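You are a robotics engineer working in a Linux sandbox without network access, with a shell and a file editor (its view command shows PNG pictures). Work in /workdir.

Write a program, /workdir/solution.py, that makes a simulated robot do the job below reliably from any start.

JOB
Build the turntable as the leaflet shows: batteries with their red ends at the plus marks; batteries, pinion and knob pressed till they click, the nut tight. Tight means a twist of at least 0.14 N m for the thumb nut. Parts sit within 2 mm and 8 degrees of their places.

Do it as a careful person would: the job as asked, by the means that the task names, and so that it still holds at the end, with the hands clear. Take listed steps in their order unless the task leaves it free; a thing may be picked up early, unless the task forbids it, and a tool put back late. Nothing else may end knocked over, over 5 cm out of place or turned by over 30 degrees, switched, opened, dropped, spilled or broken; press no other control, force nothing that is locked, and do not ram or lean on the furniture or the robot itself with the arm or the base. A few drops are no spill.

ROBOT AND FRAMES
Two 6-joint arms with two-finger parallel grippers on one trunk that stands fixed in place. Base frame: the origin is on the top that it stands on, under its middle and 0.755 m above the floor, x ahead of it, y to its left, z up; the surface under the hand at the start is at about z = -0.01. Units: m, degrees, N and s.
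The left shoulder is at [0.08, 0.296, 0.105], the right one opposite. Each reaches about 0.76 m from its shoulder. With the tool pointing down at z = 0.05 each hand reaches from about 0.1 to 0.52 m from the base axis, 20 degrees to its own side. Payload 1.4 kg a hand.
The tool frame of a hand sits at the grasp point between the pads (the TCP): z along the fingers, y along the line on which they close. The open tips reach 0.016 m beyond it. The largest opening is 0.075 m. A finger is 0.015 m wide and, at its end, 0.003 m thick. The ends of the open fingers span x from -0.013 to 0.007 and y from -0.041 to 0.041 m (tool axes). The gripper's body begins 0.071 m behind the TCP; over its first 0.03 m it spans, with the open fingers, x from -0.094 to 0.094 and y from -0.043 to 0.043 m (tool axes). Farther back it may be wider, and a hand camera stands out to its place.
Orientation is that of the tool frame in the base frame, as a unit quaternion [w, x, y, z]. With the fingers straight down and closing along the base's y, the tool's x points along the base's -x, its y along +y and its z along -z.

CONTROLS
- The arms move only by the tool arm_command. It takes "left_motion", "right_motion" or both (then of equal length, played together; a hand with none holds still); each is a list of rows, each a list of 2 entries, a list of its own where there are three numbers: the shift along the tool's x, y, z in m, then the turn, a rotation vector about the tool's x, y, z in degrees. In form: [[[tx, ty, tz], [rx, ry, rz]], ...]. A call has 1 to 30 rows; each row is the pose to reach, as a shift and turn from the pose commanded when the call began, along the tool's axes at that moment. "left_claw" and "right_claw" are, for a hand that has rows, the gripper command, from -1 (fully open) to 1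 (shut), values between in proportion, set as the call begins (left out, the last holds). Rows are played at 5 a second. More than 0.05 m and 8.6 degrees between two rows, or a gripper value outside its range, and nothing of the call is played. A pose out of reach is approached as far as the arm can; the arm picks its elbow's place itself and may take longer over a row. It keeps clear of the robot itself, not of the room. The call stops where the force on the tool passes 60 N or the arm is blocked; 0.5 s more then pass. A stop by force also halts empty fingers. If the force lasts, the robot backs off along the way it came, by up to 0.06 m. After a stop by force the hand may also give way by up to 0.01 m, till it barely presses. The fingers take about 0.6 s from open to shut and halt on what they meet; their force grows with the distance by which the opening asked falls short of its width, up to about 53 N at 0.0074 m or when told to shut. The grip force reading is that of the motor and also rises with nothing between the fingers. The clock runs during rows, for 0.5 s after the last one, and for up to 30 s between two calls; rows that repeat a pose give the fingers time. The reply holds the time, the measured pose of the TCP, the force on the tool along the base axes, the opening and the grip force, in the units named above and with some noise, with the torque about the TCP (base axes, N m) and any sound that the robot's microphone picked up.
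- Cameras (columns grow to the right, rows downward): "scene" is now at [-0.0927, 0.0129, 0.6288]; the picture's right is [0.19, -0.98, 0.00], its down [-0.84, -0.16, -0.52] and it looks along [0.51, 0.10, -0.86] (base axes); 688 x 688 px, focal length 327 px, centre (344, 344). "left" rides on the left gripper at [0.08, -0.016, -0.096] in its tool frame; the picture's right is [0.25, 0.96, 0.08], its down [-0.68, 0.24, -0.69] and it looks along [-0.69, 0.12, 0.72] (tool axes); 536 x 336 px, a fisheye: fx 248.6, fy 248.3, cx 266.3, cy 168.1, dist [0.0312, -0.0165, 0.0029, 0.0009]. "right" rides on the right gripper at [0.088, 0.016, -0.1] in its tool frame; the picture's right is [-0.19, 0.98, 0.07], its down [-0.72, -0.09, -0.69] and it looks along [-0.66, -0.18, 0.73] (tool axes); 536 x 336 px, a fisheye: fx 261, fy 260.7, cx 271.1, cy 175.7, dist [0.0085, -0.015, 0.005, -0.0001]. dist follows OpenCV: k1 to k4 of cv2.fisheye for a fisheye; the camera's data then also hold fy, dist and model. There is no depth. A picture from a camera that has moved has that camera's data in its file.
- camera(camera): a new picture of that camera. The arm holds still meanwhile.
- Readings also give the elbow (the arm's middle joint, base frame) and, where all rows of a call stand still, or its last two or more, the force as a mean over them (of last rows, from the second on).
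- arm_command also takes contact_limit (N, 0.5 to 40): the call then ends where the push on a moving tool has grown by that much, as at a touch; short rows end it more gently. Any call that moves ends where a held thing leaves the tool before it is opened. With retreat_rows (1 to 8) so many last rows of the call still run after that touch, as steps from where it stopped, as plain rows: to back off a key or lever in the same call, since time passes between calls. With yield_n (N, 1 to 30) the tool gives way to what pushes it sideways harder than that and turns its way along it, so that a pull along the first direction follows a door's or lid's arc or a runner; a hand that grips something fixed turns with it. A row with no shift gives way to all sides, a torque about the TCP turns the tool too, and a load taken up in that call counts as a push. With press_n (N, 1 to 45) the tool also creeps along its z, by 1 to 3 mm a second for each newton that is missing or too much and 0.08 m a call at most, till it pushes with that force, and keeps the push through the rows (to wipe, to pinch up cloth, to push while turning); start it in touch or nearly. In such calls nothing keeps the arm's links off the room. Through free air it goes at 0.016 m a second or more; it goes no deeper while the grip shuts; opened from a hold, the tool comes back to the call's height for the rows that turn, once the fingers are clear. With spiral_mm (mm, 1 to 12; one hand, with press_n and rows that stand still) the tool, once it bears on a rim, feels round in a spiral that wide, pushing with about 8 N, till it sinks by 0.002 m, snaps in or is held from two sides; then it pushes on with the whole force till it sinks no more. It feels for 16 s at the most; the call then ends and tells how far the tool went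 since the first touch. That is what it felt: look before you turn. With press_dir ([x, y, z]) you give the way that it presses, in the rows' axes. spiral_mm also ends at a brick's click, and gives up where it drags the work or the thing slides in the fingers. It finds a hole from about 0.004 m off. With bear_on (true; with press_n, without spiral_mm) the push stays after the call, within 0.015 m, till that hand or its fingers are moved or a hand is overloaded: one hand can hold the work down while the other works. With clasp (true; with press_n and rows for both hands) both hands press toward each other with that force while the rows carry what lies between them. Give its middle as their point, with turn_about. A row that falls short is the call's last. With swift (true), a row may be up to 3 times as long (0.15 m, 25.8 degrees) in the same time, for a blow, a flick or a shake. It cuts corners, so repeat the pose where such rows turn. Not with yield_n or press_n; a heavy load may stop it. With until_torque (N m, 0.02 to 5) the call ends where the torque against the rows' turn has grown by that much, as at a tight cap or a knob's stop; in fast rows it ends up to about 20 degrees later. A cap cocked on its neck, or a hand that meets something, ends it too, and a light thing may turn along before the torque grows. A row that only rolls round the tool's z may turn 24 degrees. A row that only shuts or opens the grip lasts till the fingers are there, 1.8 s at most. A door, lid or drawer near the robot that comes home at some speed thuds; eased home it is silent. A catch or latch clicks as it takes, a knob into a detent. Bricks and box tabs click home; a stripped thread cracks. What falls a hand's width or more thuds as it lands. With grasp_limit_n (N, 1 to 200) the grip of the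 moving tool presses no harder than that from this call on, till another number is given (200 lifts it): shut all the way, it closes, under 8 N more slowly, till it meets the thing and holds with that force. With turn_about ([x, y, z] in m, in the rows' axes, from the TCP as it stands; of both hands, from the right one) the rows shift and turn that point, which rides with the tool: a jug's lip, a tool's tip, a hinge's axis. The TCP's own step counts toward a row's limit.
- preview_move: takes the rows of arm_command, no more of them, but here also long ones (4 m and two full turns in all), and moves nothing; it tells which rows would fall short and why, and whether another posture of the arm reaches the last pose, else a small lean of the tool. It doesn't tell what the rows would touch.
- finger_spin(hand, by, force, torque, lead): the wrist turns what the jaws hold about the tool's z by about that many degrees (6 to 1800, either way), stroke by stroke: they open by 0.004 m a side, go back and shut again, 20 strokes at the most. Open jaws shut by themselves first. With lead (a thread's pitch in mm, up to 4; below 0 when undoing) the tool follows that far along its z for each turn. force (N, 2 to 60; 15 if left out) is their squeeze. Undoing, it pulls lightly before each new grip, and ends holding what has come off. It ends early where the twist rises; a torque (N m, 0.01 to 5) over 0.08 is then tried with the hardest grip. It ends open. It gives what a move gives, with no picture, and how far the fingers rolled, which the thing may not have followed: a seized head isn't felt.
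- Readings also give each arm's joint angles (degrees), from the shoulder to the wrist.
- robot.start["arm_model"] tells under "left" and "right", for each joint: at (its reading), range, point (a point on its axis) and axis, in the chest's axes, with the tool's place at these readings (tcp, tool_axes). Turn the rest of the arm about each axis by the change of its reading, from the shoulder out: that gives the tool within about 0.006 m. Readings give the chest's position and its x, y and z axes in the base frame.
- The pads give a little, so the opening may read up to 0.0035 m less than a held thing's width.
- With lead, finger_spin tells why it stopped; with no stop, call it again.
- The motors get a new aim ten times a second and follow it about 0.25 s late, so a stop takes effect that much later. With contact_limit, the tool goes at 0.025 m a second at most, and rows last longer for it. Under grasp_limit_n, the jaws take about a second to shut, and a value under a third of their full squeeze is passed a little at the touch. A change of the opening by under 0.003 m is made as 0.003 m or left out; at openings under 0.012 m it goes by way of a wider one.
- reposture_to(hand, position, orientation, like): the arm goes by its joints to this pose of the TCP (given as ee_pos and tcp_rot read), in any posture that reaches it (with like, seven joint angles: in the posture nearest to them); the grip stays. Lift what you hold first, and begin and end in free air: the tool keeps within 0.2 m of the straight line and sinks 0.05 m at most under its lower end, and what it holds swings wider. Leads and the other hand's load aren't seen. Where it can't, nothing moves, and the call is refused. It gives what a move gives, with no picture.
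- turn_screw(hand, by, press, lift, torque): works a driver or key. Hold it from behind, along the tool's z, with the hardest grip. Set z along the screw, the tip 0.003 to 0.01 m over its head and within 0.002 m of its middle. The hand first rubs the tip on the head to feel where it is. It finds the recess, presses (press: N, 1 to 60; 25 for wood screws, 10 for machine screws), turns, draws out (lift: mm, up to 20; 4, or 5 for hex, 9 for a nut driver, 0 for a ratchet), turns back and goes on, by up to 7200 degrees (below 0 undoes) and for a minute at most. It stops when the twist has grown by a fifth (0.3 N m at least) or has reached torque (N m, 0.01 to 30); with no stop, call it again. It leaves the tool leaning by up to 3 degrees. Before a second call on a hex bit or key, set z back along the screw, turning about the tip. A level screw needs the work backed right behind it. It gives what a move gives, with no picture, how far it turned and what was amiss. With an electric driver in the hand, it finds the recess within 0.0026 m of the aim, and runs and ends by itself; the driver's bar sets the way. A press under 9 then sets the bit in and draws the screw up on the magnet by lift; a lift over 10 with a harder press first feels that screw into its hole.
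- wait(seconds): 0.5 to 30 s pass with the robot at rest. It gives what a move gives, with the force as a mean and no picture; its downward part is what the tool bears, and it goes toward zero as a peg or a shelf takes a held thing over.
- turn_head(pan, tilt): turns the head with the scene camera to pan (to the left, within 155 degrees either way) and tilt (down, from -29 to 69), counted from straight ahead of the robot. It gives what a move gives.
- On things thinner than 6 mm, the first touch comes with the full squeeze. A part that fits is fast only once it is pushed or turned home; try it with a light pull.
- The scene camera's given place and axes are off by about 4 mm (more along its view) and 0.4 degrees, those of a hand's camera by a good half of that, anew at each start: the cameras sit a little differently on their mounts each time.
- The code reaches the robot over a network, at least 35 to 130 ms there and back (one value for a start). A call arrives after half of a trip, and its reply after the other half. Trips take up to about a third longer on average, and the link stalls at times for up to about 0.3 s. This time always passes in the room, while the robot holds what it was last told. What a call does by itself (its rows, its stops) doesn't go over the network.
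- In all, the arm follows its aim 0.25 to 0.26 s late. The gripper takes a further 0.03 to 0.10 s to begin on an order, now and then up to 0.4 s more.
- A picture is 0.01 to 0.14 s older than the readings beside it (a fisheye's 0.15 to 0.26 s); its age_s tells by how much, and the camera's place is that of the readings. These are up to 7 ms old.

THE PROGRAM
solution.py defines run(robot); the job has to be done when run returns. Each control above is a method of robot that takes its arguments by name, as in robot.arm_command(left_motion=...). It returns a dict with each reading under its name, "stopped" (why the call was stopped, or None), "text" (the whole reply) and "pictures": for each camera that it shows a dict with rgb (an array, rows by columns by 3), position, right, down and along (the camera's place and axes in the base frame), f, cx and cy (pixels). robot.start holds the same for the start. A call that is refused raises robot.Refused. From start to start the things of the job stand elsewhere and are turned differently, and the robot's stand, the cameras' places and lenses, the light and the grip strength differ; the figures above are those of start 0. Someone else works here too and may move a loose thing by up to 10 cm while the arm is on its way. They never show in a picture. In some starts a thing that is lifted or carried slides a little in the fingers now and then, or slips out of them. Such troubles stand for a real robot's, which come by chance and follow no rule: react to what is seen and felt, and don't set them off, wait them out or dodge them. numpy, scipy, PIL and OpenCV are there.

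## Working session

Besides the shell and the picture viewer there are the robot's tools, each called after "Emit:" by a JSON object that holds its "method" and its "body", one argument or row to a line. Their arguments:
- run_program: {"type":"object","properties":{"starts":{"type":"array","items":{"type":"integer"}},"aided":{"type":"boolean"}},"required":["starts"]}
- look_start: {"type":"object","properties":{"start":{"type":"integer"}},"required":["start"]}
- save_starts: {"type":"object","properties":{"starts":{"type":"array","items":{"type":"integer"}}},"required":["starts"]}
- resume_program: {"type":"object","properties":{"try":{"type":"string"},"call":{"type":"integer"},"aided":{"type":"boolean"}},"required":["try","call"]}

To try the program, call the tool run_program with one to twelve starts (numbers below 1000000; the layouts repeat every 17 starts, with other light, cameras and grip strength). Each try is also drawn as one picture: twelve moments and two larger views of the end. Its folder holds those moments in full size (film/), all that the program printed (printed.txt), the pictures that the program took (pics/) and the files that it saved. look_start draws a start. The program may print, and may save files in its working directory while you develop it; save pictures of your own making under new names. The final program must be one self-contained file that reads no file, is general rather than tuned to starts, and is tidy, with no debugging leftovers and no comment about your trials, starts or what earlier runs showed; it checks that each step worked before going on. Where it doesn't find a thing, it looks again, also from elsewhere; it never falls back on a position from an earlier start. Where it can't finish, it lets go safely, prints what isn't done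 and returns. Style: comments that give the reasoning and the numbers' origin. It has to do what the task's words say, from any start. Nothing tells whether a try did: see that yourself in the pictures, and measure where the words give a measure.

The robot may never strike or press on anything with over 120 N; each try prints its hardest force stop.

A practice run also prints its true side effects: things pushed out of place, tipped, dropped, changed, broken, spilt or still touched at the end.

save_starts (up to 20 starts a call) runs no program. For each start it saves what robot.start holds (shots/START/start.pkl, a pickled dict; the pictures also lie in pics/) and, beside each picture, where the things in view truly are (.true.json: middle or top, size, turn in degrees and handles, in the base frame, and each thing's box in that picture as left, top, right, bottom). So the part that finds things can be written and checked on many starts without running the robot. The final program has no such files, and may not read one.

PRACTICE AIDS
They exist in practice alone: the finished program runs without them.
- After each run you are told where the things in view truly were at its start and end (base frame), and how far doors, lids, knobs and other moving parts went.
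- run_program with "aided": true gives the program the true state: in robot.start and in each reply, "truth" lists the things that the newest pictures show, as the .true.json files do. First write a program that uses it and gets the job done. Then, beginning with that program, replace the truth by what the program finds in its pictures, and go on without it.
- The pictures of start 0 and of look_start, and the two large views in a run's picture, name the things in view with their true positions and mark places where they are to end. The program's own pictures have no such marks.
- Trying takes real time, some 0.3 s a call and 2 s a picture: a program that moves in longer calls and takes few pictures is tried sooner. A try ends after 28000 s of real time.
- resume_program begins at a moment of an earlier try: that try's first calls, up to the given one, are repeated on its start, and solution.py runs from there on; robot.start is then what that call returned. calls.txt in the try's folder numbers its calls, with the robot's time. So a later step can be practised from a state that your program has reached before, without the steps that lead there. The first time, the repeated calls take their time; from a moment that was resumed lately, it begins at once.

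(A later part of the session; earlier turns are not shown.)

```bash
cd /workdir; cat src/25_models.py src/30_picture.py
```

```text
# ----------------------------------------------------------------------------
# The kit and the hand. Sizes (mm) and colours are measured from close-up pictures.
# ----------------------------------------------------------------------------

WHITE, STEEL, BLACK = (0.8, 0.8, 0.8), (0.6, 0.6, 0.6), (0.15, 0.15, 0.16)
RED, YELLOW, BLUE = (0.72, 0.17, 0.12), (0.75, 0.58, 0.08), (0.15, 0.3, 0.68)
GREEN, BRASS, DARK_BRASS = (0.12, 0.38, 0.2), (0.55, 0.36, 0.08), (0.38, 0.23, 0.06)

# The housing's frame lies on its underside, below the spindle; the knob is at -x, -y.
FLOOR = 8
BAYS = (-26, -52, -78)
SOCKETS = ((66, 62), (66, -62), (-66, -62), (-66, 62))
MOTOR_AT, BLUE_AT, YELLOW_AT, KNOB_AT = (32.42, 50.63), (45.92, 27.25), (36, 0), (-84, -89)


def housing_solids(plus_sides=()):
    """The empty housing. plus_sides tells for each bay on which side in y its plus mark is."""
    solids = [box((-95, 95), (-100, 100), (0, FLOOR), WHITE, outlined=False),
              Tube(14.9, FLOOR, 16.5, BLACK, MOTOR_AT, bore=12.45),
              Tube(4.7, FLOOR, 30.3, BLUE, BLUE_AT), Tube(2, 30.3, 44.5, STEEL, BLUE_AT, outlined=False),
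              Tube(4.7, FLOOR, 37, YELLOW, YELLOW_AT), Tube(2, 37, 51.5, STEEL, YELLOW_AT, outlined=False),
              Tube(6.65, FLOOR, 46.4, RED), Tube(3, 46.4, 86, STEEL, outlined=False),
              Tube(11.1, FLOOR, 43.7, WHITE, KNOB_AT), Tube(3, 43.7, 53, STEEL, KNOB_AT, outlined=False)]
    solids += [Tube(11, FLOOR, 23.2, WHITE, at, bore=8.65) for at in SOCKETS]
    for side in (-1, 1):
        solids += [box((97.1 * side, 100 * side), (-95, 95), (5, 41.5), WHITE),
                   box((-90, 90), (102.1 * side, 105 * side), (5, 41.5), WHITE)]
    for x, plus in itertools.zip_longest(BAYS, plus_sides):
        solids.append(box((x - 5, x + 5), (-26, 26), (FLOOR, 10.9), BLACK))
        for side in (-1, 1):
            solids.append(box((x - 8.6, x + 8.6), (26.1 * side, 29.3 * side), (FLOOR, 23.1),
                              RED if side == plus else BLACK))
            solids += [box((x + 7.9 * jaw, x + 10.5 * jaw), (14.3 * side, 19.8 * side), (FLOOR, 18.8), BLACK)
                       for jaw in (-1, 1)]
    return solids


def finger_solids(width):
    """The fingers at this opening (mm) and their rail, in the tool frame."""
    solids = [box((-94, 7), (-48, 48), (-100, -60), BLACK, outlined=False)]
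    for side in (-1, 1):
        tip, middle, root, back = (
            [(x, side * (width / 2 + y), z) for x in (x_min, 7.3) for y in (inner, outer)]
            for z, x_min, inner, outer in ((14.5, -5.1, -0.2, 2.5), (-12.1, -28.2, 0.6, 7.25),
                                           (-48, -60.5, 3, 22.1), (-60, -94, 0, 25)))
        solids += [Block(tip + middle, BLACK), Block(middle + root, BLACK),
                   Block(root + back, BLACK, outlined=False)]
    return solids


class Kind:
    """A kind of part. Its frame lies in its underside, with z along its axis.

    It is gripped where it is this wide, with the fingertips at most `depth` below its top.
    """

    def __init__(self, name, solids, width, top, depth, square=False):
        self.name, self.solids, self.square = name, solids, square
        self.width, self.top, self.depth = width, top, depth
        self.skin = np.vstack([solid.skin(4 * MM) for solid in solids])
        self.radius, self.height = length(self.skin[:, :2]).max(), self.skin[:, 2].max()


BATTERY = Kind("battery", [Tube(6.9, 0, 34.2, GREEN), Tube(6.9, 34.2, 48.8, RED)], 14, 50, 25)
MOTOR = Kind("motor", [Tube(12, 0, 20.7, (0.45, 0.35, 0.25), lid=STEEL), Tube(3.9, 20.7, 22.3, BRASS),
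                       Tube(1, 22.3, 32, STEEL, outlined=False)], 24, 20.7, 9.5)
PINION = Kind("pinion", [Tube(7.5, 0, 11.6, DARK_BRASS, bore=1.5, lid=BRASS)], 13, 12, 9)
BLUE_GEAR = Kind("blue gear", [Tube(20.4, 0, 4, BLUE), Tube(8, 4, 14, BLUE, bore=2)], 16, 14, 8)
YELLOW_GEAR = Kind("yellow gear", [Tube(21.8, 0, 4, YELLOW), Tube(8, 4, 14, YELLOW, bore=2)], 16, 14, 8)
RED_GEAR = Kind("red gear", [Tube(28.9, 0, 3.5, RED), Tube(11, 3.5, 8, RED), box((-7, 7), (-7, 7), (8, 17.5), RED),
                             Tube(3, 17.5, 17.55, (0.15, 0.03, 0.03))], 14, 17.5, 7.5, square=True)
POST = Kind("ball post", [Tube(7.85, 0, 39.7, BLACK), Tube(4.25, 39.7, 44, STEEL)], 16, 39.7, 16)
PLATTER = Kind("platter", [Tube(97.6, 0, 4.8, BLACK), Tube(16.1, 4.8, 22, BLACK, lid=STEEL),
                           box((-7.25, 7.25), (-7.25, 7.25), (22, 22.05), (0.25, 0.25, 0.25))],
               32, 22, 14, square=True)
KNOB = Kind("speed knob", [Tube(10.35, 0, 13.1, BLACK)], 20, 16, 11)
NUT = Kind("thumb nut", [Tube(14.4, 0, 13.2, DARK_BRASS, lid=BRASS)], 28, 15, 10)

# ----------------------------------------------------------------------------
# Pictures, and fitting a solid model to the edges in them.
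# ----------------------------------------------------------------------------

class Picture:
    """A hand camera's picture with its lens and the camera's pose."""

    def __init__(self, data, pose, gains=(1.0, 1.0, 1.0)):
        self.pose, self.eye = pose, pose[:3, 3]
        self.rgb = (data["rgb"] * (np.asarray(gains) / 255)).astype(np.float32)
        self.smooth = cv2.GaussianBlur(self.rgb, (0, 0), 0.7)
        self.focal = np.array([data["f"], data["fy"]])
        self.centre = np.array([data["cx"], data["cy"]])
        self.dist = np.r_[np.asarray(data["dist"])[::-1], 1.0]
        self.size = np.array(self.rgb.shape[1::-1])

    def pixels(self, points):
        points = (points - self.eye) @ self.pose[:3, :3]
        off_axis = np.maximum(np.hypot(points[..., 0], points[..., 1]), 1e-12)
        angle = np.arctan2(off_axis, points[..., 2])
        scale = angle * np.polyval(self.dist, angle * angle) / off_axis
        return points[..., :2] * scale[..., None] * self.focal + self.centre

    def rays(self, pixels):
        flat = (pixels - self.centre) / self.focal
        angle = radius = np.maximum(length(flat), 1e-12)
        for _ in range(5):
            angle = radius / np.polyval(self.dist, angle * angle)
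        rays = np.concatenate([flat * (np.sin(angle) / radius)[..., None], np.cos(angle)[..., None]], -1)
        return rays @ self.pose[:3, :3].T

    def shows(self, pixels, margin=4):
        """Whether pixels lie in the frame and in the lens's image circle (radius 275 px)."""
        return (((pixels > margin) & (pixels < self.size - 1 - margin)).all(-1)
                & (length(pixels - self.centre) < 265 - margin))

    def sample(self, pixels, image=None):
        """The image at a two-dimensional array of pixels."""
        return cv2.remap(self.smooth if image is None else image, pixels.astype(np.float32), None,
                         cv2.INTER_CUBIC, borderMode=cv2.BORDER_REPLICATE)


class Outline:
    """The visible edges of a body in a picture, with the colours expected on either side."""

    def __init__(self, picture, solids, pose, others=(), step_px=3.0):
        self.picture = picture
        eye = apply(inverse(pose), picture.eye)
        spacing = step_px * length(eye) / picture.focal[0]
        parts = [(*solid.outline(eye, spacing), i) for i, solid in enumerate(solids) if solid.outlined]
        points, tangents = (np.vstack([part[k] for part in parts]) for k in (0, 1))
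        owners = np.concatenate([np.full(len(part[0]), part[2]) for part in parts])
        pixels = picture.pixels(apply(pose, points))
        along = picture.pixels(apply(pose, points + 0.1 * MM * tangents)) - pixels
        normals = unit(along)[:, ::-1] * [1, -1]
        keep = picture.shows(pixels)
        points, pixels, normals, owners = points[keep], pixels[keep], normals[keep], owners[keep]

        # Rays just beside the edge tell whether it is hidden. Rays 2.2 px off tell
        # whether another edge lies so near that the blur would merge the two.
        offsets = np.array([-2.2, -0.2, 0.2, 2.2])
        rays = picture.rays(pixels + offsets[:, None, None] * normals)
        depth, colours = cast_rays([(solids, pose), *others], picture.eye, rays.reshape(-1, 3))
        depth, colours = depth.reshape(4, -1), colours.reshape(4, -1, 3)
        behind = np.minimum(depth[1], depth[2]) - length(apply(pose, points) - picture.eye)
        known = np.nan_to_num(colours, nan=5.0)
        changes = np.diff(known, axis=0)
        sizes = np.minimum(length(changes), 0.7)
        alike = (changes * changes[1]).sum(-1) > 0
        clutter = (sizes * np.where(alike, 2.0, 0.7))[[0, 2]].max(0)
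        keep = (behind > -3 * MM) & (sizes[1] > 0.15) & (clutter < sizes[1])
        self.points, self.pixels, self.normals = points[keep], pixels[keep], normals[keep]
        self.owners = owners[keep]
        self.before, self.after = colours[1, keep], colours[2, keep]

    def strengths(self, reach):
        """How strongly the colour changes as expected, every half pixel along each normal."""
        offsets = np.arange(-reach - 2, reach + 2.25, 0.5)
        strip = self.picture.sample(self.pixels[:, None] + offsets[:, None] * self.normals[:, None])
        # Where the model doesn't know the background, the picture supplies it.
        before = np.where(np.isnan(self.before[:, None]), strip[:, :-8], self.before[:, None])
        after = np.where(np.isnan(self.after[:, None]), strip[:, 8:], self.after[:, None])
        slope = strip[:, 5:-3] - strip[:, 3:-5]
        agreement = (unit(slope) * unit(after - before)).sum(-1)
        return offsets[4:-4], length(slope) * np.clip(0.5 + agreement, 0, 1)

    def matches(self, reach):
        """The three strongest edges across each point: their offsets in px and strengths."""
        offsets, strength = self.strengths(reach)
        left, middle, right = strength[:, :-2], strength[:, 1:-1], strength[:, 2:]
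        peaks = np.where((middle > left) & (middle >= right), middle, 0)
        fine = offsets[1:-1] + 0.25 * (right - left) / np.maximum(2 * middle - left - right, 1e-6)
        best = np.argsort(-peaks, axis=1)[:, :3]
        return np.take_along_axis(fine, best, 1), np.take_along_axis(peaks, best, 1)

    def best_slide(self, reach, blur):
        """The shift, within reach px, that lays the outline on the strongest edges."""
        padded = cv2.copyMakeBorder(cv2.GaussianBlur(self.picture.rgb, (0, 0), blur),
                                    *[reach] * 4, cv2.BORDER_REPLICATE)
        down, right = np.gradient(padded * blur, axis=(0, 1))
        score = np.zeros((2 * reach + 1, 2 * reach + 1))
        for (u, v), normal, change in zip(self.pixels.round().astype(int), self.normals,
                                          self.after - self.before):
            window = np.s_[v:v + 2 * reach + 1, u:u + 2 * reach + 1]
            slope = normal[0] * right[window] + normal[1] * down[window]
            score += np.tanh((length(slope) if np.isnan(change[0]) else slope @ change) / 0.08)
        return np.array(np.unravel_index(score.argmax(), score.shape))[::-1] - reach

    def moves(self, pose):
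        """How far each point lies along its normal when the body has this pose (px)."""
        return ((self.picture.pixels(apply(pose, self.points)) - self.pixels) * self.normals).sum(1)

    def jacobian(self, pose):
        here = self.moves(pose)
        return np.array([(self.moves(nudged(pose, 0.01 * axis)) - here) / 0.01 for axis in np.eye(6)]).T


class Fit:
    """A body's pose, fitted to the edges of one picture.

    doubt is the covariance of the guess (mm and degrees, as in nudged). support is
    the share of the outline that lies on an edge, and weight the inverse covariance
    of the pose by the picture alone.
    """

    def __init__(self, picture, solids, guess, doubt, others=(), reaches=(8, 4, 2.5), start=None):
        self.pose = guess if start is None else start
        self.support, self.count, self.weight = 0.0, 0, np.zeros((6, 6))
        prior = np.linalg.inv(doubt)
        for reach in reaches:
            outline = Outline(picture, solids, self.pose, others)
            if len(outline.points) < 8:
                self.support = 0.0
                return
            found, strength = outline.matches(reach)
            # Slopes under 0.015 a pixel are grain; from 0.06 on an edge counts in full.
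            trust = np.clip((strength - 0.015) / 0.045, 0, 1) * strength / (strength[:, :1] + 1e-6)
            jacobian = outline.jacobian(self.pose)
            rows = np.arange(len(found))
            for scale in np.geomspace(reach / 2, max(0.5, reach / 6), 5):
                errors = found - outline.moves(self.pose)[:, None]
                likely = trust / (1 + (errors / scale) ** 2) ** 2
                error, weight = errors[rows, likely.argmax(1)], likely.max(1)
                # Neighbouring points err together, so each counts as if 2 * scale px off.
                weighted = jacobian.T * weight / (2 * scale) ** 2
                self.weight = weighted @ jacobian
                pull = weighted @ error + prior @ difference(self.pose, guess)
                self.pose = nudged(self.pose, np.linalg.solve(self.weight + prior, pull))
            on_edge = (abs(found - outline.moves(self.pose)[:, None]) < 1.0) & (trust > 0.15)
            self.count, self.support = len(found), on_edge.any(1).mean()


def slid(picture, solids, pose, others, reach, blur=1.5):
    """A coarse fit: the pose swung about the camera till the outline meets edges."""
    outline = Outline(picture, solids, pose, others, step_px=4.0)
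    if len(outline.points) < 8:
        return pose
    middle = np.median(outline.pixels, axis=0)
    before, after = picture.rays(middle), picture.rays(middle + outline.best_slide(reach, blur))
    return about(picture.eye, swing(before, after)) @ pose
```

```bash
cd /workdir; cat src/40_linkage.py src/50_room.py
```

```text
# ----------------------------------------------------------------------------
# The arm's links, and the errors between its readings and where it truly is.
# ----------------------------------------------------------------------------

DOWN = turn(y=180)  # fingers straight down, closing along the base's y

# Link sizes as robot.start["arm_model"] gives them. The TCP lies 44 mm off the last axis.
UPPER_ARM = np.array([0, 0, 0.264])
FOREARM = np.array([0.245, 0, 0.060])
WRIST = np.array([0, 0, -0.074])
HAND = np.array([0.044, 0, 0.1662])
SHOULDER = np.array([0.02, 0, 0])
STIFFNESS = np.array([80, 80, 80, 10, 10, 10])  # N m per radian, measured by pressing on the table
TRUNK_RADIUS = 0.05  # of the upper arm, the arm's foot and the camera's mast


class Linkage:
    """Kinematics of one arm. Joint angles are counted alike for both arms: the first,
    fifth and sixth from straight ahead, the others as the robot reads them."""

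    # What may be wrong: six joint zeros (degrees), the sag of four joints (degrees per
    # N m) and the hand's seat (mm, degrees). The robot's data sheet puts most of the
    # error into the orientation, hence the wrist; the usual sag was measured by camera.
    USUAL = np.r_[np.zeros(6), 0.05, 0.1, 0.6, 0.5, np.zeros(6)]
    SPREAD = np.r_[0.7, 0.8, 0.8, 2, 2, 3, 0.05, 0.1, 0.3, 0.3, 0.7, 0.7, 1.5, 0.25, 0.25, 0.25]

    def __init__(self, side):
        self.base = np.array([0.06, 0.3 if side == "left" else -0.3, 0.105])
        self.errors = self.USUAL.copy()

    def frames(self, q):
        """Poses of the shoulder, the elbow, the wrist and the tool."""
        shoulder = shift(*self.base) @ turn(z=q[0]) @ shift(*SHOULDER)
        elbow = shoulder @ turn(y=q[1]) @ shift(*UPPER_ARM)
        wrist = elbow @ turn(y=q[2] - 90) @ shift(*FOREARM) @ turn(y=q[3] - 90)
        tool = wrist @ shift(*WRIST) @ turn(x=q[4]) @ turn(z=q[5]) @ DOWN @ shift(*HAND)
        return shoulder, elbow, wrist, tool

    def joints(self, tool):
        """The joint angles for a tool pose; out of reach, the elbow comes out straight."""
        centre = apply(tool, -HAND) - self.base
        swivel = heading(centre)
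        back = turn(z=-swivel)
        m = (back @ tool @ DOWN)[:3, :3]
        pitch, roll, spin = np.degrees([np.arctan2(m[0, 2], m[2, 2]), -np.arcsin(np.clip(m[1, 2], -1, 1)),
                                        np.arctan2(m[1, 0], m[1, 1])])
        wrist = apply(back, centre) - apply(turn(y=pitch), WRIST) - SHOULDER
        a, b = length(UPPER_ARM), length(FOREARM)
        bend = np.arccos(np.clip((wrist @ wrist - a * a - b * b) / (2 * a * b), -1, 1))
        lift = np.degrees(np.arctan2(wrist[0], wrist[2]) - np.arctan2(b * np.sin(bend), a + b * np.cos(bend)))
        elbow = np.degrees(bend + np.arctan2(FOREARM[2], FOREARM[0]))
        return np.array([swivel, lift, elbow, pitch - lift - elbow + 180, roll, spin])

    def slips(self, q, errors):
        """By how much the true joint angles exceed the readings q."""
        shoulder, elbow, wrist, tool = self.frames(q)
        flat = inverse(shoulder)
        elbow_x, wrist_x = (flat @ elbow)[0, 3], (flat @ wrist)[0, 3]
        hand = apply(flat @ tool, [-0.04, 0, -0.11])
        # Torques of rough weights: 12 N at the elbow, 10 N each at the wrist and the hand.
        torques = np.array([12 * elbow_x + 10 * (wrist_x + hand[0]), 10 * (wrist_x + hand[0] - 2 * elbow_x),
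                            10 * (hand[0] - wrist_x), -10 * hand[1]])
        return errors[:6] + np.r_[0, errors[6:10] * torques, 0]

    def true_pose(self, reading, errors=None):
        errors = self.errors if errors is None else errors
        q = self.joints(reading)
        return nudged(self.frames(q + self.slips(q, errors))[3], errors[10:])

    def read_joints(self, true_pose):
        """The joint readings at which the tool truly has this pose."""
        q = self.joints(true_pose @ inverse(nudged(np.eye(4), self.errors[10:])))
        return q - self.slips(q - self.slips(q, self.errors), self.errors)

    def reading(self, true_pose):
        return self.frames(self.read_joints(true_pose))[3]

    def slack(self, true_pose):
        """Degrees left to the nearest joint limit; the elbow is also kept from straightening."""
        q = self.read_joints(true_pose)
        return min(q[1] + 60, q[2] - 27, 165 - q[2], 87 - abs(q[3]), 86 - abs(q[4]), 116 - abs(q[5]))


    def pushing(self, tool, point, force):
        """The pose to command so that a tool held at this pose pushes its point with this force."""
        q = self.joints(tool)
        levers = [apply(self.frames(q + 0.01 * axis)[3], point) - apply(tool, point) for axis in np.eye(6)]
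        return self.frames(q + np.degrees(np.array(levers) / np.radians(0.01) @ force / STIFFNESS))[3]

    def trunk(self, tool):
        """Points along the middle of the arm's foot, its upper arm and the mast."""
        shoulder, elbow = (frame[:3, 3] for frame in self.frames(self.joints(tool))[:2])
        return np.vstack([np.linspace(self.base * [1, 1, 0], self.base, 4), np.linspace(shoulder, elbow, 9),
                          np.linspace(0 * UP, 0.3 * UP, 9)])


# ----------------------------------------------------------------------------
# What is known of the room, and how much space a hand has in it.
# ----------------------------------------------------------------------------

CRAMPED = 8


class Trouble(Exception):
    """A step didn't work."""


class Part:
    """A part that has been seen. doubt is the covariance of its pose."""

    def __init__(self, kind, pose, doubt):
        self.kind, self.pose, self.doubt = kind, pose, doubt
        self.seat = None  # its pose in the housing's frame, once it is built in

    @property
    def middle(self):
        return apply(self.pose, UP * self.kind.height / 2)


@functools.cache
def hand_shell(width):
    """The hand's blocks at this opening, each with the gap (m) that it should keep."""
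    rail, *fingers = finger_solids(width)
    camera = Block([(x, y, z) for y in (-42, 42) for x, z in
                    ((97, -83), (113, -100), (85, -130), (-10, -130), (-10, -105))], BLACK)
    wrist = box((-80, -8), (-36, 36), (-230, -100), BLACK)
    # The farther from the fingertips, the less exactly the hand is steered.
    return [*zip(fingers, np.array([0, 1, 3] * 2) * MM), (rail, 4 * MM), (camera, 4 * MM), (wrist, 8 * MM)]


class Room:
    def __init__(self):
        self.housing = None
        self.solids = housing_solids()
        self.housing_skin = np.vstack([solid.skin(4 * MM) for solid in self.solids])
        self.parts = []
        self.fixtures = np.zeros((0, 3))  # points on whatever else stands on the table
        self.free = np.zeros((0, 3))  # points where the robot has been

    def place_housing(self, pose):
        self.housing = pose
        for part in self.parts:
            if part.seat is not None:
                part.pose = pose @ part.seat

    def bodies(self, without=None):
        return [(part.kind.solids, part.pose) for part in self.parts if part is not without]

    def points(self, without=None):
        skins = [apply(part.pose, part.kind.skin) for part in self.parts if part is not without]
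        if self.housing is not None:
            skins.append(apply(self.housing, self.housing_skin))
        return np.vstack([self.fixtures, *skins])


class Space:
    """Rates poses of one hand by how cramped they are, with things standing as they do now."""

    def __init__(self, arm, without=None):
        self.links, room = arm.links, arm.room
        self.points = room.points(without or arm.held)
        self.level = room.housing[2, 3]
        # Walls have no features to see them by. But a room is convex, so there is none
        # within the outline of everything that is known to be in it.
        known = np.vstack([room.points(arm.held), room.free])[:, :2]
        outline = cv2.approxPolyDP(cv2.convexHull(known.astype(np.float32)), 0.003, True)
        self.limits = ConvexHull(outline[:, 0]).equations

    def gap(self, tool, width, enough=0.02):
        """The hand's least gap to things and the table, beyond what its blocks should keep."""
        shell = hand_shell(round(width))
        gaps = [apply(tool, block.corners)[:, 2].min() - self.level - keep for block, keep in shell if keep]
        local = apply(inverse(tool), self.points)
        local = local[(local[:, 2] < 0.016 + enough) & (abs(local[:, 1]) < 0.065 + enough)
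                      & (abs(local[:, 0]) < 0.115 + enough)]
        if len(local):
            gaps += [block.distance(local).min() - keep for block, keep in shell]
        return min(enough, *gaps)

    def load_gap(self, kind, pose):
        """The least gap between things and a carried part."""
        local = apply(inverse(pose), self.points)
        return np.maximum(length(local[:, :2]) - kind.radius, abs(local[:, 2] - kind.height / 2) - kind.height / 2).min()

    def strain(self, tool, width):
        """The cost of being near a joint limit, the robot itself or a possible wall."""
        slack = self.links.slack(tool)
        if slack < 0:
            return np.inf
        shell = hand_shell(round(width))
        own = apply(inverse(tool), self.links.trunk(tool))
        near = min(block.distance(own).min() for block, _ in shell) - TRUNK_RADIUS
        corners = apply(tool, np.vstack([block.corners for block, _ in shell]))
        beyond = (corners[:, :2] @ self.limits[:, :2].T + self.limits[:, 2]).max()
        return short(slack, 6) + 4 * short(near, 0.02) + (max(beyond, 0) / 0.03) ** 2

    def cost(self, tool, width, enough=0.005):
        """0 for a roomy pose. From about CRAMPED on, the hand is likely to touch something."""
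        strain = self.strain(tool, width)
        return strain if strain > 4 * CRAMPED else strain + 4 * short(self.gap(tool, width, enough), enough)


def short(value, enough):
    """0 while the value is enough; 1 when it is down to nothing."""
    return max(0.0, 1 - value / enough) ** 2
```

```bash
cd /workdir; cat src/60_arm.py src/70_calibrate.py
```

```text
# ----------------------------------------------------------------------------
# One arm with its camera.
# ----------------------------------------------------------------------------

OPEN = 75  # mm


def read_pose(reply, side):
    pose = shift(*reply[side + "_ee_pos"])
    pose[:3, :3] = Rotation.from_quat(np.roll(reply[side + "_tcp_rot"], -1)).as_matrix()
    return pose


def camera_pose(data):
    pose = shift(*data["position"])
    pose[:3, :3] = Rotation.from_matrix(np.c_[data["right"], data["down"], data["along"]]).as_matrix()
    return pose


class Arm:
    def __init__(self, robot, side, room):
        self.robot, self.side, self.room = robot, side, room
        self.links = Linkage(side)
        self.gains = np.ones(3)
        self.held = self.grip = None  # the part in the fingers, and its pose in the tool frame
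        self.note(robot.start)
        self.data = robot.start["pictures"].get(side) or robot.camera(camera=side)["pictures"][side]
        self.given_mount = self.mount = inverse(self.reading) @ camera_pose(self.data)
        self.sightings = []  # pairs of a reading and the housing's pose in the tool frame
        room.free = np.vstack([room.free, self.links.base + 0.15 * circle(8),
                               *(apply(self.pose, block.corners) for block, _ in hand_shell(OPEN))])

    def note(self, reply):
        self.reply = reply
        self.reading = read_pose(reply, self.side)
        self.width = reply[self.side + "_gripper_width"] / MM
        self.force = np.array(reply[self.side + "_wrist_force"])
        if self.held:
            self.held.pose = self.pose @ self.grip
        return reply

    @property
    def pose(self):
        """Where the tool truly is, as well as that is known."""
        return self.links.true_pose(self.reading)

    @property
    def hand(self):
        return finger_solids(self.width), self.pose

    def look(self):
        self.data = self.robot.camera(camera=self.side)["pictures"][self.side]
        self.reading = camera_pose(self.data) @ inverse(self.given_mount)
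        return Picture(self.data, self.pose @ self.mount, self.gains)

    def play(self, poses, width=None, **options):
        """One arm_command. Its rows count from the last command, not from where the soft
        joints have come to rest, so rows taken from the reading also cancel the sag."""
        moves = [difference(self.reading, self.links.reading(pose)).round(2) for pose in poses]
        options[self.side + "_motion"] = [[(move[:3] * MM).tolist(), move[3:].tolist()] for move in moves]
        if width is not None:
            options[self.side + "_claw"] = float(np.clip(1 - 2 * width / OPEN, -1, 1))
        return self.note(self.robot.arm_command(**options))

    def follow(self, poses, **options):
        for first in range(0, len(poses), 30):
            reply = self.play(poses[first:first + 30], **options)
            if reply["stopped"]:
                break
        return reply

    def slide(self, target, step=0.02, **options):
        """A straight move in rows of at most this length and 6 degrees."""
        start = self.pose
        move = difference(start, target)
        count = int(max(length(move[:3]) * MM / step, length(move[3:]) / 6)) + 1
        return self.follow([nudged(start, move * k / count) for k in range(1, count + 1)] + [target], **options)

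    def settle(self, target, within=0.5, tries=8):
        """Repeats a move till friction leaves the tool this near (mm) to its target."""
        for _ in range(tries):
            error = difference(self.pose, target)
            if length(error * [1, 1, 0.6, 0.5, 0.5, 0.3]) < within:
                break
            self.slide(target)

    def steer(self, point, goal):
        """One small shift that brings a point of the tool frame to the goal."""
        self.play([shift(*(goal - apply(self.pose, point))) @ self.pose])
        return apply(self.pose, point) - goal

    def press(self, rest, point, force):
        """Builds up a push and takes it back again, to the pose rest. Returns the reply."""
        shares = [*np.linspace(0, 1, 4 + int(length(force) / 6))[1:], 1, 1, 0.75, 0.5, 0.25, 0, 0]
        return self.play([self.links.pushing(rest, point, share * force) for share in shares])

    def open(self, width):
        return self.play([self.pose] * 2, width)

    def swing_through(self, stops):
        """Poses along straight lines in joint space, close enough to be rows."""
        poses = []
        for a, b in zip(stops, stops[1:]):
            qa, qb = self.links.joints(a), self.links.joints(b)
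            fine = [self.links.frames(q)[3] for q in np.linspace(qa, qb, 5)]
            moves = np.array([difference(p, q) for p, q in zip(fine, fine[1:])])
            count = int(4 * max(length(moves[:, :3]).max() / 35, length(moves[:, 3:]).max() / 8)) + 1
            poses += [self.links.frames(q)[3] for q in np.linspace(qa, qb, count + 1)[1:]]
        return poses

    def travel(self, target):
        """A move through the air, on the lowest of a few routes that keeps clear of things."""
        start, space = self.pose, Space(self)

        def raised(pose, rise, inward):
            toward_foot = unit((self.links.base - pose[:3, 3]) * [1, 1, 0])
            return shift(*(inward * toward_foot + max(0, rise - pose[2, 3]) * UP)) @ pose

        def cost(pose):
            total = space.cost(pose, self.width, enough=0.02)
            if self.held:
                total += 4 * short(space.load_gap(self.held.kind, pose @ self.grip), 0.02)
            return total

        best, route = np.inf, None
        for inward, rise in itertools.product((0, 0.05, -0.05, 0.1, -0.1, 0.16), (0, 0.08, 0.11, 0.135, 0.16)):
            detour = 6 * rise + 10 * abs(inward)
            stops = [raised(pose, rise, inward) for pose in (start, target)]
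            if detour > best or min(map(self.links.slack, stops)) < min(0, self.links.slack(start)):
                continue
            poses = self.swing_through([start, *stops, target])
            halfway = [nudged(a, difference(a, b) / 2) for a, b in zip([start, *poses], poses)]
            worst = 0
            for pose in poses + halfway:
                if min(length(difference(pose, end)) for end in (start, target)) > 3:
                    worst = max(worst, cost(pose))
                if worst + detour >= best:
                    break
            else:
                best, route = worst + detour, poses
        log('route', round(best, 1), len(route or []))
        if best > 3 * CRAMPED:
            raise Trouble("no free way for the hand")
        return self.follow(route + [target])


# ----------------------------------------------------------------------------
# Calibration: the fingers show how a camera sits on its hand, and the housing,
# seen from many sides, how the hand's true pose differs from its readings.
# ----------------------------------------------------------------------------

def calibrate_mount(arm):
    picture = arm.look()
    solids, tool = arm.hand
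    # The camera's given place is good to 2.3 mm. Its turn can't be told from a shift here.
    fit = Fit(picture, solids, tool, spread(2.3, 2.3, 0.1, 0.1), start=slid(picture, solids, tool, (), 15))
    log('mount', arm.side, difference(tool, fit.pose), fit.support)
    arm.mount = inverse(fit.pose) @ picture.pose


def viewpoint(arm, point, height, yaw, pitch=0.0, roll=0.0, sight=27.0):
    """The tool pose, this high above a point, from which the camera sees it clear of the fingers.

    yaw counts from the direction in which the arm reaches out; pitch leans the fingers
    away from the camera; sight is the angle between the line of sight and the fingers.
    """
    tool = turn(z=heading(point - arm.links.base) + yaw) @ turn(y=-pitch) @ turn(x=roll) @ DOWN
    eye = apply(tool, arm.mount[:3, 3] * [1, 0, 1])
    ray = apply(tool @ turn(y=-sight), UP)
    return placed(tool, point - eye + ray * (height + eye[2]) / ray[2])


def sight_housing(arm, picture, doubt=3.0):
    """The housing's pose as this picture shows it, if it is within about doubt (mm) of its last."""
    room = arm.room
    others = [arm.hand, *room.bodies()]
    start, reaches = room.housing, (6, 4, 2.5)
    if doubt > 3:
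        start, reaches = slid(picture, room.solids, room.housing, others, 40, 2), (10, 6, 4, 2.5)
    fit = Fit(picture, room.solids, room.housing, spread(doubt, doubt, doubt / 5, doubt / 5), others, reaches, start)
    log('housing', difference(room.housing, fit.pose), round(fit.support, 2), fit.count)
    return fit.pose if fit.support > 0.55 and fit.count > 60 else None


def balance_white(arm, picture, housing):
    """Sets the camera's gains so that the housing's floor comes out as WHITE."""
    floor = np.array(list(itertools.product(range(-90, 91, 6), range(-90, 91, 6), [FLOOR]))) * MM
    points = apply(housing, floor)
    depth, _ = cast_rays([arm.hand, (arm.room.solids, housing)], picture.eye, unit(points - picture.eye))
    pixels = picture.pixels(points)
    clear = picture.shows(pixels) & (depth > length(points - picture.eye) - MM)
    arm.gains = arm.gains * WHITE / np.percentile(picture.sample(pixels[None, clear])[0], 70, axis=0)


def solve_links(arm, free_housing):
    """Fits the arm's errors, and if asked the pose of the level housing, to its sightings."""
    links, room = arm.links, arm.room
    level = placed(turn(z=heading(room.housing[:3, 0])), room.housing[:3, 3])

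    def housing(values):
        return nudged(level, np.r_[values[-4:-1], 0, 0, values[-1]])

    def misfit(values):
        # Backlash and the fit leave about 1 mm and 0.2 degrees in each sighting.
        errors = [difference(links.true_pose(reading, values[:-4]), housing(values) @ inverse(seen))
                  / [1, 1, 1, 0.2, 0.2, 0.2] for reading, seen in arm.sightings]
        return np.r_[np.ravel(errors), (values[:-4] - links.USUAL) / links.SPREAD,
                     values[-4:] / [2, 2, 1, 0.5] / (20 if free_housing else 1)]

    result = least_squares(misfit, np.r_[links.errors, np.zeros(4)], loss="soft_l1", f_scale=2, max_nfev=12)
    links.errors = result.x[:-4]
    log('links', links.errors, result.x[-4:], result.fun[:-20].reshape(-1, 6).std(0))
    if free_housing:
        room.place_housing(housing(result.x))


def varied_views(arm, point, count):
    """Roomy tool poses that look at a point, with joint angles as different as can be."""
    space = Space(arm)
    views = [viewpoint(arm, point, *view) for view in itertools.product(
        (0.09, 0.13), range(-100, 101, 25), (-15, 0, 20, 35), (-20, 0, 20), (22, 34))]
    views = [view for view in views if space.cost(view, OPEN, enough=0.035) < 1]
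    # The arm's big joints count double, as they move the hand farther.
    joints = np.array([arm.links.joints(view) for view in views]).reshape(-1, 6) * [2, 2, 2, 1, 1, 0.5]
    chosen = [0][:len(views)]
    while len(chosen) < min(count, len(views)):
        chosen.append(length(joints[:, None] - joints[chosen]).min(1).argmax())
    return [views[i] for i in sorted(chosen, key=lambda i: joints[i, 5])]


def calibrate_links(arm, count, free_housing):
    for view in varied_views(arm, apply(arm.room.housing, [-0.01, 0, 0.02]), count):
        arm.travel(view)
        picture = arm.look()
        seen = sight_housing(arm, picture, doubt=30)
        if seen is not None:
            if not arm.sightings:
                balance_white(arm, picture, seen)
            arm.sightings.append((arm.reading, inverse(arm.pose) @ seen))
            solve_links(arm, free_housing)
```

```bash
cd /workdir; cat dev/lib.py dev/hook.py dev/exp.py; cat solution.py
```

```text
# dev access to the sources as one namespace
import glob,os,sys,pickle,time,json
os.environ.setdefault('OPENBLAS_NUM_THREADS','1')
for _f in sorted(glob.glob('/workdir/src/*.py'))+['/workdir/dev/hook.py']: exec(compile(open(_f).read(),_f,'exec'))
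campose=camera_pose;readpose=read_pose
def spy(robot,n=0):
    global SPY
    SPY=Spy(robot,n);return SPY
def shots(f):
    f=open(f,'rb');out=[]
    while True:
        try: out.append(pickle.load(f))
        except Exception: return out
def save(f,rgb):
    if rgb.dtype!=np.uint8: rgb=np.clip(rgb*255,0,255).astype(np.uint8)
    cv2.imwrite(f,rgb[...,::-1] if rgb.ndim==3 else rgb)
def draw(pic,items,size=420,pad=14,box=None,text=None,both=False):
    """items: list of pixel arrays"""
    allp=np.vstack(items) if box is None else np.array(box,float)
    if not len(allp): allp=np.array([[0,0],[536,336]])
    c=(allp.min(0)+allp.max(0))/2;h=(allp.max(0)-allp.min(0)).max()/2+pad;k=size/(2*h)
    M=np.array([[k,0,size/2-k*c[0]],[0,k,size/2-k*c[1]]])
    im=np.clip(cv2.warpAffine(pic.rgb,M,(size,size),flags=cv2.INTER_CUBIC)*255,0,255).astype(np.uint8);raw=im.copy()
    for px,col in zip(items,[(0,255,0),(255,0,255),(0,255,255),(255,255,0)]*9):
        for p in px: cv2.circle(im,tuple(((p*k+M[:,2])*16).astype(int).tolist()),12,col,-1,cv2.LINE_AA,4)
    if text: cv2.putText(im,text,(3,14),0,.45,(255,255,0),1)
    return np.hstack([raw,im]) if both else im
def tile(ims,cols):
    ims=list(ims)
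    while len(ims)%cols: ims.append(np.zeros_like(ims[0]))
    return np.vstack([np.hstack(ims[k:k+cols]) for k in range(0,len(ims),cols)])
exec(compile(open('/workdir/dev/exp.py').read(),'exp.py','exec'))
# dev harness: logging, call counting, checkpoints
import sys,pickle,time,os
np.set_printoptions(precision=2,suppress=True,linewidth=220)
_KNOWN=('t:','left_','right_','chest','left joints','right joints','head pan')
class Spy:
    def __init__(s,robot,n=0):
        s.r=robot;s.start=robot.start;s.Refused=robot.Refused;s.n=n;s.truth=robot.start.get('truth');s.log=open('log.txt','w',buffering=1);s.t=0;s.last=robot.start;s.shots=open('shots.pk','wb')
    def __getattr__(s,name):
        f=getattr(s.r,name)
        def call(**kw):
            d=f(**kw);s.n+=1
            if name=='camera':
                s.truth=d.get('truth');p=dict(d['pictures'][kw['camera']]);p.update(cam=kw['camera'],n=s.n,truth=s.truth,read={k:v for k,v in s.last.items() if k not in('pictures','truth','text')});pickle.dump(p,s.shots);s.shots.flush()
                print(f'  #{s.n} camera {kw["camera"]}',file=s.log);return d
            if name=='preview_move': print(f'  #{s.n} preview',d['text'].replace('\n',' | ')[:300],file=s.log);return d
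            s.last=d;s.t=d['t']
            side=kw.get('hand') or ('right' if 'right_motion' in kw else 'left');rows=kw.get(side+'_motion')
            o={k.replace(side+'_',''):(round(v,2) if isinstance(v,float) else np.round(v,2).tolist() if isinstance(v,list) else v) for k,v in kw.items() if 'motion' not in k}
            extra=' | '.join(l for l in d['text'].split('\n') if l and not l.startswith(_KNOWN) and not l.startswith('truth'))
            print(f'  #{s.n} t{d["t"]} {side[0]} {name if not rows else len(rows)}',np.round(np.array(rows[-1][0])*1e3,1) if rows else '',o or '','->',np.array(d[side+'_ee_pos'])*1e3,'F',d[side+'_wrist_force'],'w',round(d[side+'_gripper_width']*1e3,1),d[side+'_gripper_force'],d['stopped'] or '',extra[:400],file=s.log)
            return d
        return call
def log(*a): print(*a,file=SPY.log)
def true_pose_of(t,kind):
    if kind is BATTERY: return shift(*t['centre'])@turn(z=t['yaw'])@turn(y=90)@shift(z=-.025)
    h={'motor':32,'pinion':12,'blue gear':14,'yellow gear':14,'red gear':17.5,'ball post':45.5,'platter':22,'speed knob':16,'thumb nut':15}[kind.name]
    return shift(*t['centre'])@turn(z=t['yaw'])@shift(z=-h/2e3)
def overlay(name,pic,bodies,others=(),centre=None,half=70,size=560):
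    pts=[Outline(pic,b[0],b[1],[*others,*[c for c in bodies if c is not b]]).pixels for b in bodies]
    c=pic.pixels(np.array(centre));k=size/(2*half);M=np.array([[k,0,size/2-k*c[0]],[0,k,size/2-k*c[1]]])
    im=np.clip(cv2.warpAffine(pic.rgb,M,(size,size),flags=cv2.INTER_CUBIC)*255,0,255).astype(np.uint8)
    for px,col in zip(pts,[(0,255,0),(255,0,255),(0,255,255),(255,255,0)]*9):
        for p in px: cv2.circle(im,tuple(((p*k+M[:,2])*16).astype(int).tolist()),12,col,-1,cv2.LINE_AA,4)
    im=np.ascontiguousarray(im[::-1,::-1]);cv2.putText(im,f'{SPY.n} {name}',(3,14),0,.5,(255,255,0),1)
    cv2.imwrite(f'o{SPY.n:04d}_{name.replace(" ","_")}.jpg',im[...,::-1])
def checkpoint(tag,state):
    for a in state['arms']: a.robot=None
    pickle.dump(state,open(f'ck{SPY.n}.pkl','wb'))
    for a in state['arms']: a.robot=SPY
    log('CHECKPOINT',tag,SPY.n)
KINDS_BY_NAME={k.name:k for k in list(globals().values()) if isinstance(k,Kind)}
def _kind(n): return KINDS_BY_NAME[n]
Kind.__reduce__=lambda s:(_kind,(s.name,))
# experiments; executed in lib's namespace
KINDS={k.name:k for k in(BATTERY,MOTOR,PINION,BLUE_GEAR,YELLOW_GEAR,RED_GEAR,POST,PLATTER,KNOB,NUT)}
def setup(robot):
    room=Room();L=Arm(robot,'left',room);R=Arm(robot,'right',room)
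    T=robot.start['truth']
    for t in T:
        if t['name'] in KINDS: room.parts.append(Part(KINDS[t['name']],true_pose_of(t,KINDS[t['name']]),None))
    calibrate_mount(L);calibrate_mount(R)
    L.follow(L.swing_through([L.pose,placed(DOWN,[.2,.42,.14]),placed(DOWN,[.27,.18,.14])]));L.look()
    h=[t for t in T+robot.truth if t['name']=='turntable housing'][0]
    room.housing=shift(*h['centre'][:2],h['foot_top_z'][0])@turn(z=h['yaw']+90);room.solids=housing_solids((-1,-1,-1));log('true housing',h)
    room.fixtures=apply(room.housing,[(.028+.15*a,y,.265*a) for a in np.linspace(0,1,25) for y in np.linspace(.11,.53,40)])
    calibrate_links(L,10,True)
    log('H',room.housing[:3,3]*1e3,L.gains)
    return dict(arms=[L,R],room=room)
def grip_pose(kind,lean,along=None):
    """tool in part frame"""
    if kind is BATTERY: s=25 if along is None else along
    else: s=kind.top-kind.depth+5*np.cos(np.radians(lean))+7*abs(np.sin(np.radians(lean)))
    return shift(z=s*MM)@DOWN@turn(y=lean)@shift(z=-.011)
def best_pose(arm,part,pose,grip,width,spins=None,extra=lambda t:0):
    sp=Space(arm,part);c=[]
    for phi in (range(0,360,6 if part.kind is BATTERY else 10) if spins is None else spins):
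        t=pose@turn(z=phi)@grip
        if t[2,2]>-.7: continue
        c.append((sp.cost(t,width)+.3*(arm.links.joints(t)[5]/100)**2+(angle_between(t[:3,2],-UP)/20)**2+extra(t),phi,t))
    b=min(c,key=lambda x:x[0]);log('pose cost',round(b[0],2),b[1],'gap',round(sp.gap(b[2],width)*1e3,1),'tilt',angle_between(b[2][:3,2],-UP).round(),arm.links.joints(b[2]));return b
def see(arm,part,pic,doubt,reach=0,name='see'):
    others=[arm.hand,*arm.room.bodies(part)];g=part.pose
    if length(g[:2,3]-arm.room.housing[:2,3])<.2: others.append((arm.room.solids,arm.room.housing))
    f=Fit(pic,part.kind.solids,g,doubt,others,(6,4,2.5),slid(pic,part.kind.solids,g,others,reach) if reach else g)
    log(name,part.kind.name,'world',(f.pose[:3,3]-g[:3,3])*1e3,difference(g,f.pose)[3:],round(f.support,2),f.count)
    part.pose=f.pose;part.doubt=np.linalg.inv(f.weight+np.linalg.inv(doubt))
    overlay(name,pic,[(part.kind.solids,f.pose),(arm.room.solids,arm.room.housing)],[arm.hand,*arm.room.bodies(part)],part.middle,200 if part.kind is PLATTER else 70)
    return f
def truth_of(part):
    c=[t for t in SPY.truth or [] if t['name']==part.kind.name]
    if c:
        t=min(c,key=lambda t:length(t['centre']-part.middle));h=[t for t in SPY.truth if t['name']=='turntable housing']
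        rel=apply(inverse(shift(*h[0]['centre'][:2],h[0]['foot_top_z'][0])@turn(z=h[0]['yaw']+90)),t['centre'])*1e3 if h else None
        log('TRUTH',t['name'],t['centre'],t['yaw'],t['tilt'],t['foot_top_z'],'in housing',rel,h and (h[0]['centre'],h[0]['yaw']))
def pick(arm,part,leans=(0,),extra=lambda t:0):
    k=part.kind;w=k.width+14
    _,phi,t,g=min([(*best_pose(arm,part,part.pose,grip_pose(k,a),w,(0,90,180,270) if k is RED_GEAR else None,extra),grip_pose(k,a)) for a in leans],key=lambda x:x[0])
    G=turn(z=phi)@g
    side=max([shift(z=.06)@t@shift(y=y) for y in(-.05,.05)],key=lambda p:-Space(arm).cost(p,w,.02))
    arm.travel(side);arm.open(w);see(arm,part,arm.look(),spread(4,2,.5,.5 if k is BATTERY else 2,part.pose),12)
    arm.slide(shift(z=.04)@part.pose@G);see(arm,part,arm.look(),part.doubt+spread(.5,.5,.2,2,part.pose))
    arm.settle(shift(z=.012+k.depth*MM*(k is not BATTERY)/2)@part.pose@G,1);arm.settle(part.pose@G,.8,3)
    see(arm,part,arm.look(),part.doubt+spread(.5,.5,.2,1,part.pose));truth_of(part)
    arm.play([arm.pose]*5,0)
    arm.grip=inverse(arm.pose)@part.pose;arm.grip[1,3]-=apply(arm.grip,UP*k.height/2)[1];arm.held=part
    arm.slide(shift(z=.04)@arm.pose)
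    in_hand(arm,arm.look());truth_of(part)
def in_hand(arm,pic):
    part=arm.held;part.pose=arm.pose@arm.grip;A=np.kron(np.eye(2),arm.grip[:3,:3])
    see(arm,part,pic,A.T@np.diag(np.square([1.5,.7,.5,.5,1,.5]))@A,name='held');arm.grip=inverse(arm.pose)@part.pose;log('grip',apply(arm.grip,UP*part.kind.height/2)*1e3,arm.grip[:3,2])
def above(arm,seat,rise,spins=None,extra=lambda t:0):
    part=arm.held;room=arm.room
    _,phi,t=best_pose(arm,part,room.housing@seat,inverse(arm.grip),part.kind.width+5,spins,extra);seat=seat@turn(z=phi)
    goal=lambda h:room.housing@shift(z=h)@seat@inverse(arm.grip)
    arm.travel(goal(rise+.022));arm.settle(goal(rise+.017),1.2,3)
    return goal,seat
def peck(arm,goal,entry,offset=(0,0),tol=.45):
    part=arm.held;room=arm.room
    def pt(): return apply(arm.grip,UP*(.025 if part.kind is BATTERY else 0))
    def tgt(h): return apply(goal(h),pt())+np.r_[offset,0]*MM
    for h in(12,9,6):
        e=arm.steer(pt(),tgt(entry+h*MM));log('    e',h,e*1e3)
    arm.play([arm.pose]);pic=arm.look();H=sight_housing(arm,pic)
    if H is not None: room.place_housing(H)
    in_hand(arm,pic)
    for i,h in enumerate((4,2.5,2,2,2,2,2,2,2,2,2,2)):
        e=arm.steer(pt(),tgt(entry+h*MM));log('    e',h,e*1e3)
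        if i and length(e[:2])<tol*MM: break
    for h in(0,-2,-4):
        e=arm.steer(pt(),tgt(entry+h*MM));log('    e',h,e*1e3)
    return pt()
def report(arm,part,seat):
    pic=arm.look();H=sight_housing(arm,pic)
    if H is not None: arm.room.place_housing(H)
    if arm.held: in_hand(arm,pic)
    else: see(arm,part,pic,spread(1,2,2,2,part.pose))
    log('SEAT',apply(inverse(arm.room.housing),part.pose[:3,3])*1e3-seat[:3,3]*1e3,difference(arm.room.housing@seat,part.pose)[3:]);truth_of(part)
def at(xy,z): return shift(xy[0]*MM,xy[1]*MM,z*MM)
def let_go(arm,seat,up=.04):
    part=arm.held;arm.held=None;arm.play([arm.pose]*3,part.kind.width+5);arm.slide(arm.pose@shift(z=-up));report(arm,part,seat);part.seat=seat
def loose(room,kind): return [p for p in room.parts if p.kind is kind and p.seat is None]
def resume(robot,f):
    n=int(f.split('ck')[-1][:-4]);r=spy(robot,n);st=pickle.load(open('/workdir/runs/'+f,'rb'))
    for p in st['room'].parts: p.kind=_kind(p.kind.name)
    for a in st['arms']: a.robot=r;a.note(r.start)
    return r,st

def fit_in(L,st,part,seat,entry,forces,leans=(0,),spins=None):
    if not L.held: pick(L,part,leans)
    goal,seat=above(L,seat,entry,spins);checkpoint('above',st)
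    pt=peck(L,goal,entry);report(L,part,seat);checkpoint('pecked',st)
    for f in forces:
        rest=shift(z=goal(0)[2,3]-L.pose[2,3])@L.pose
        if f: L.press(rest,pt,-f*UP)
        else: L.slide(rest,.004)
        log(difference(goal(0),L.pose));report(L,part,seat)
        if 'heard' in L.reply['text']: break
    let_go(L,seat,.05);checkpoint('done',st)
def peckmap(L,room,xy,entry,n=45,R=1.6,centre=(0,0)):
    part=L.held;out=[]
    pic=L.look();room.place_housing(sight_housing(L,pic));in_hand(L,pic);pt=L.grip[:3,3].copy();G=L.grip.copy()
    for i in range(n):
        o=np.array(centre)+R*np.sqrt(i/n)*np.array([np.cos(i*2.4),np.sin(i*2.4)])
        tg=lambda h:apply(room.housing,np.r_[np.array(xy)+o,entry+h]*MM)
        rel=lambda:apply(inverse(room.housing),apply(L.pose,pt))*1e3-np.r_[xy,entry]
        tr=[]
        for h in(7,4,2,0,-2): L.steer(pt,tg(h));tr.append(rel())
        F=L.force[2];L.play([L.pose]);pic=L.look();H=sight_housing(L,pic)
        v=apply(inverse(H),apply(L.pose,pt))*1e3-np.r_[xy,entry]
        t=[t for t in SPY.truth if t['name']==part.kind.name][0]
        log('PECK',i,o,tr[2],tr[3],tr[4],'vis',v,F,t['centre'],t['tilt']);out.append((o,tr,v,F,t['centre']))
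    pickle.dump(out,open('pecks.pkl','wb'));L.steer(pt,tg(12));in_hand(L,L.look())
import sys;sys.path.insert(0,'/workdir/dev')
from lib import *
def run(robot):
    robot,st=resume(robot,'016_start15/ck197.pkl');L,R=st['arms'];room=st['room'];room.solids=housing_solids((-1,)*3)
    room.parts=[p for p in room.parts if p.kind is not PINION]
    peckmap(L,room,BLUE_AT,44.7)
```

```bash
cd /workdir; ls runs; ls runs/015_start15 runs/016_start15 runs/017_start15 | head -150; cat dev/l dev/li dev/mont.py dev/lay.py
```

```text
002_start13
003_start1
005_start1
005_start13
005_start3
006_start13
006_start3
007_start15
008_start15
009_start15
010_start15
011_start15
012_start15
013_start15
014_start15
015_start15
016_start15
017_start15
runs/015_start15:
calls.txt
ck101.pkl
ck106.pkl
ck121.pkl
ck133.pkl
ck140.pkl
ck160.pkl
ck171.pkl
ck184.pkl
ck88.pkl
film
film.png
log.txt
o0072_see.jpg
o0074_see.jpg
o0083_see.jpg
o0086_held.jpg
o0093_held.jpg
o0101_held.jpg
o0103_held.jpg
o0106_see.jpg
o0109_see.jpg
o0111_see.jpg
o0116_see.jpg
o0119_held.jpg
o0126_held.jpg
o0133_held.jpg
o0135_held.jpg
o0137_held.jpg
o0140_see.jpg
o0143_see.jpg
o0145_see.jpg
o0153_see.jpg
o0156_held.jpg
o0165_held.jpg
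o0171_held.jpg
o0173_held.jpg
o0175_held.jpg
o0177_held.jpg
o0179_held.jpg
o0181_held.jpg
o0184_see.jpg
pics
printed.txt
shots.pk
solution.py

runs/016_start15:
calls.txt
ck179.pkl
ck197.pkl
ck211.pkl
ck216.pkl
film
film.png
log.txt
o0173_held.jpg
o0176_held.jpg
o0179_see.jpg
o0182_see.jpg
o0184_see.jpg
o0190_see.jpg
o0193_held.jpg
o0202_held.jpg
o0211_held.jpg
o0213_held.jpg
o0216_see.jpg
pics
printed.txt
shots.pk
solution.py

runs/017_start15:
calls.txt
film
film.png
log.txt
o0198_held.jpg
o0515_held.jpg
pecks.pkl
pics
printed.txt
shots.pk
solution.py
#!/bin/bash
# newest run's log from the first checkpoint on
d=$(ls -d /workdir/runs/* | tail -1); echo $d; grep -v "camera" $d/log.txt | cut -c1-${1:-260}
#!/bin/bash
/workdir/dev/l ${1:-220}| sed -n '/CHECKPOINT above/,/CHECKPOINT done/p;/^pose cost/p' | grep -v "^held\|^housing\| l 1 \|  e 12\|  e [964] " | sed 's/ (\[0.*//'
import sys,cv2,numpy as np,os
# usage: mont.py out cols scale files...
out,cols,sc=sys.argv[1],int(sys.argv[2]),float(sys.argv[3]);fs=sys.argv[4:]
ims=[]
for f in fs:
    i=cv2.imread(f);i=cv2.resize(i,None,fx=sc,fy=sc,interpolation=cv2.INTER_CUBIC if sc>1 else cv2.INTER_AREA)
    cv2.putText(i,os.path.basename(f)[:-4],(3,14),0,0.5,(0,255,255),1);ims.append(i)
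h=max(i.shape[0] for i in ims);w=max(i.shape[1] for i in ims)
ims=[cv2.copyMakeBorder(i,0,h-i.shape[0],0,w-i.shape[1],0) for i in ims]
while len(ims)%cols: ims.append(np.zeros_like(ims[0]))
cv2.imwrite(out,np.vstack([np.hstack(ims[k:k+cols]) for k in range(0,len(ims),cols)]))
import pickle,json,glob,numpy as np,sys,os
np.set_printoptions(precision=3,suppress=True)
for s in sys.argv[1:]:
    if not os.path.exists(f'shots/{s}/start.pkl'): continue
    d=pickle.load(open(f'shots/{s}/start.pkl','rb'))
    p=d['pictures']['scene']
    print('==',s,int(s)%17,p['position'],p['f'],d.get('head pan, tilt'),d['left_ee_pos'],d['right_ee_pos'])
    print('  '+'; '.join(f"{t['name'][:7]} {t['centre']} {t.get('yaw')} {t.get('tilt') or ''}" for t in json.load(open(f'shots/{s}/pics/000_scene.true.json'))['things']))
```

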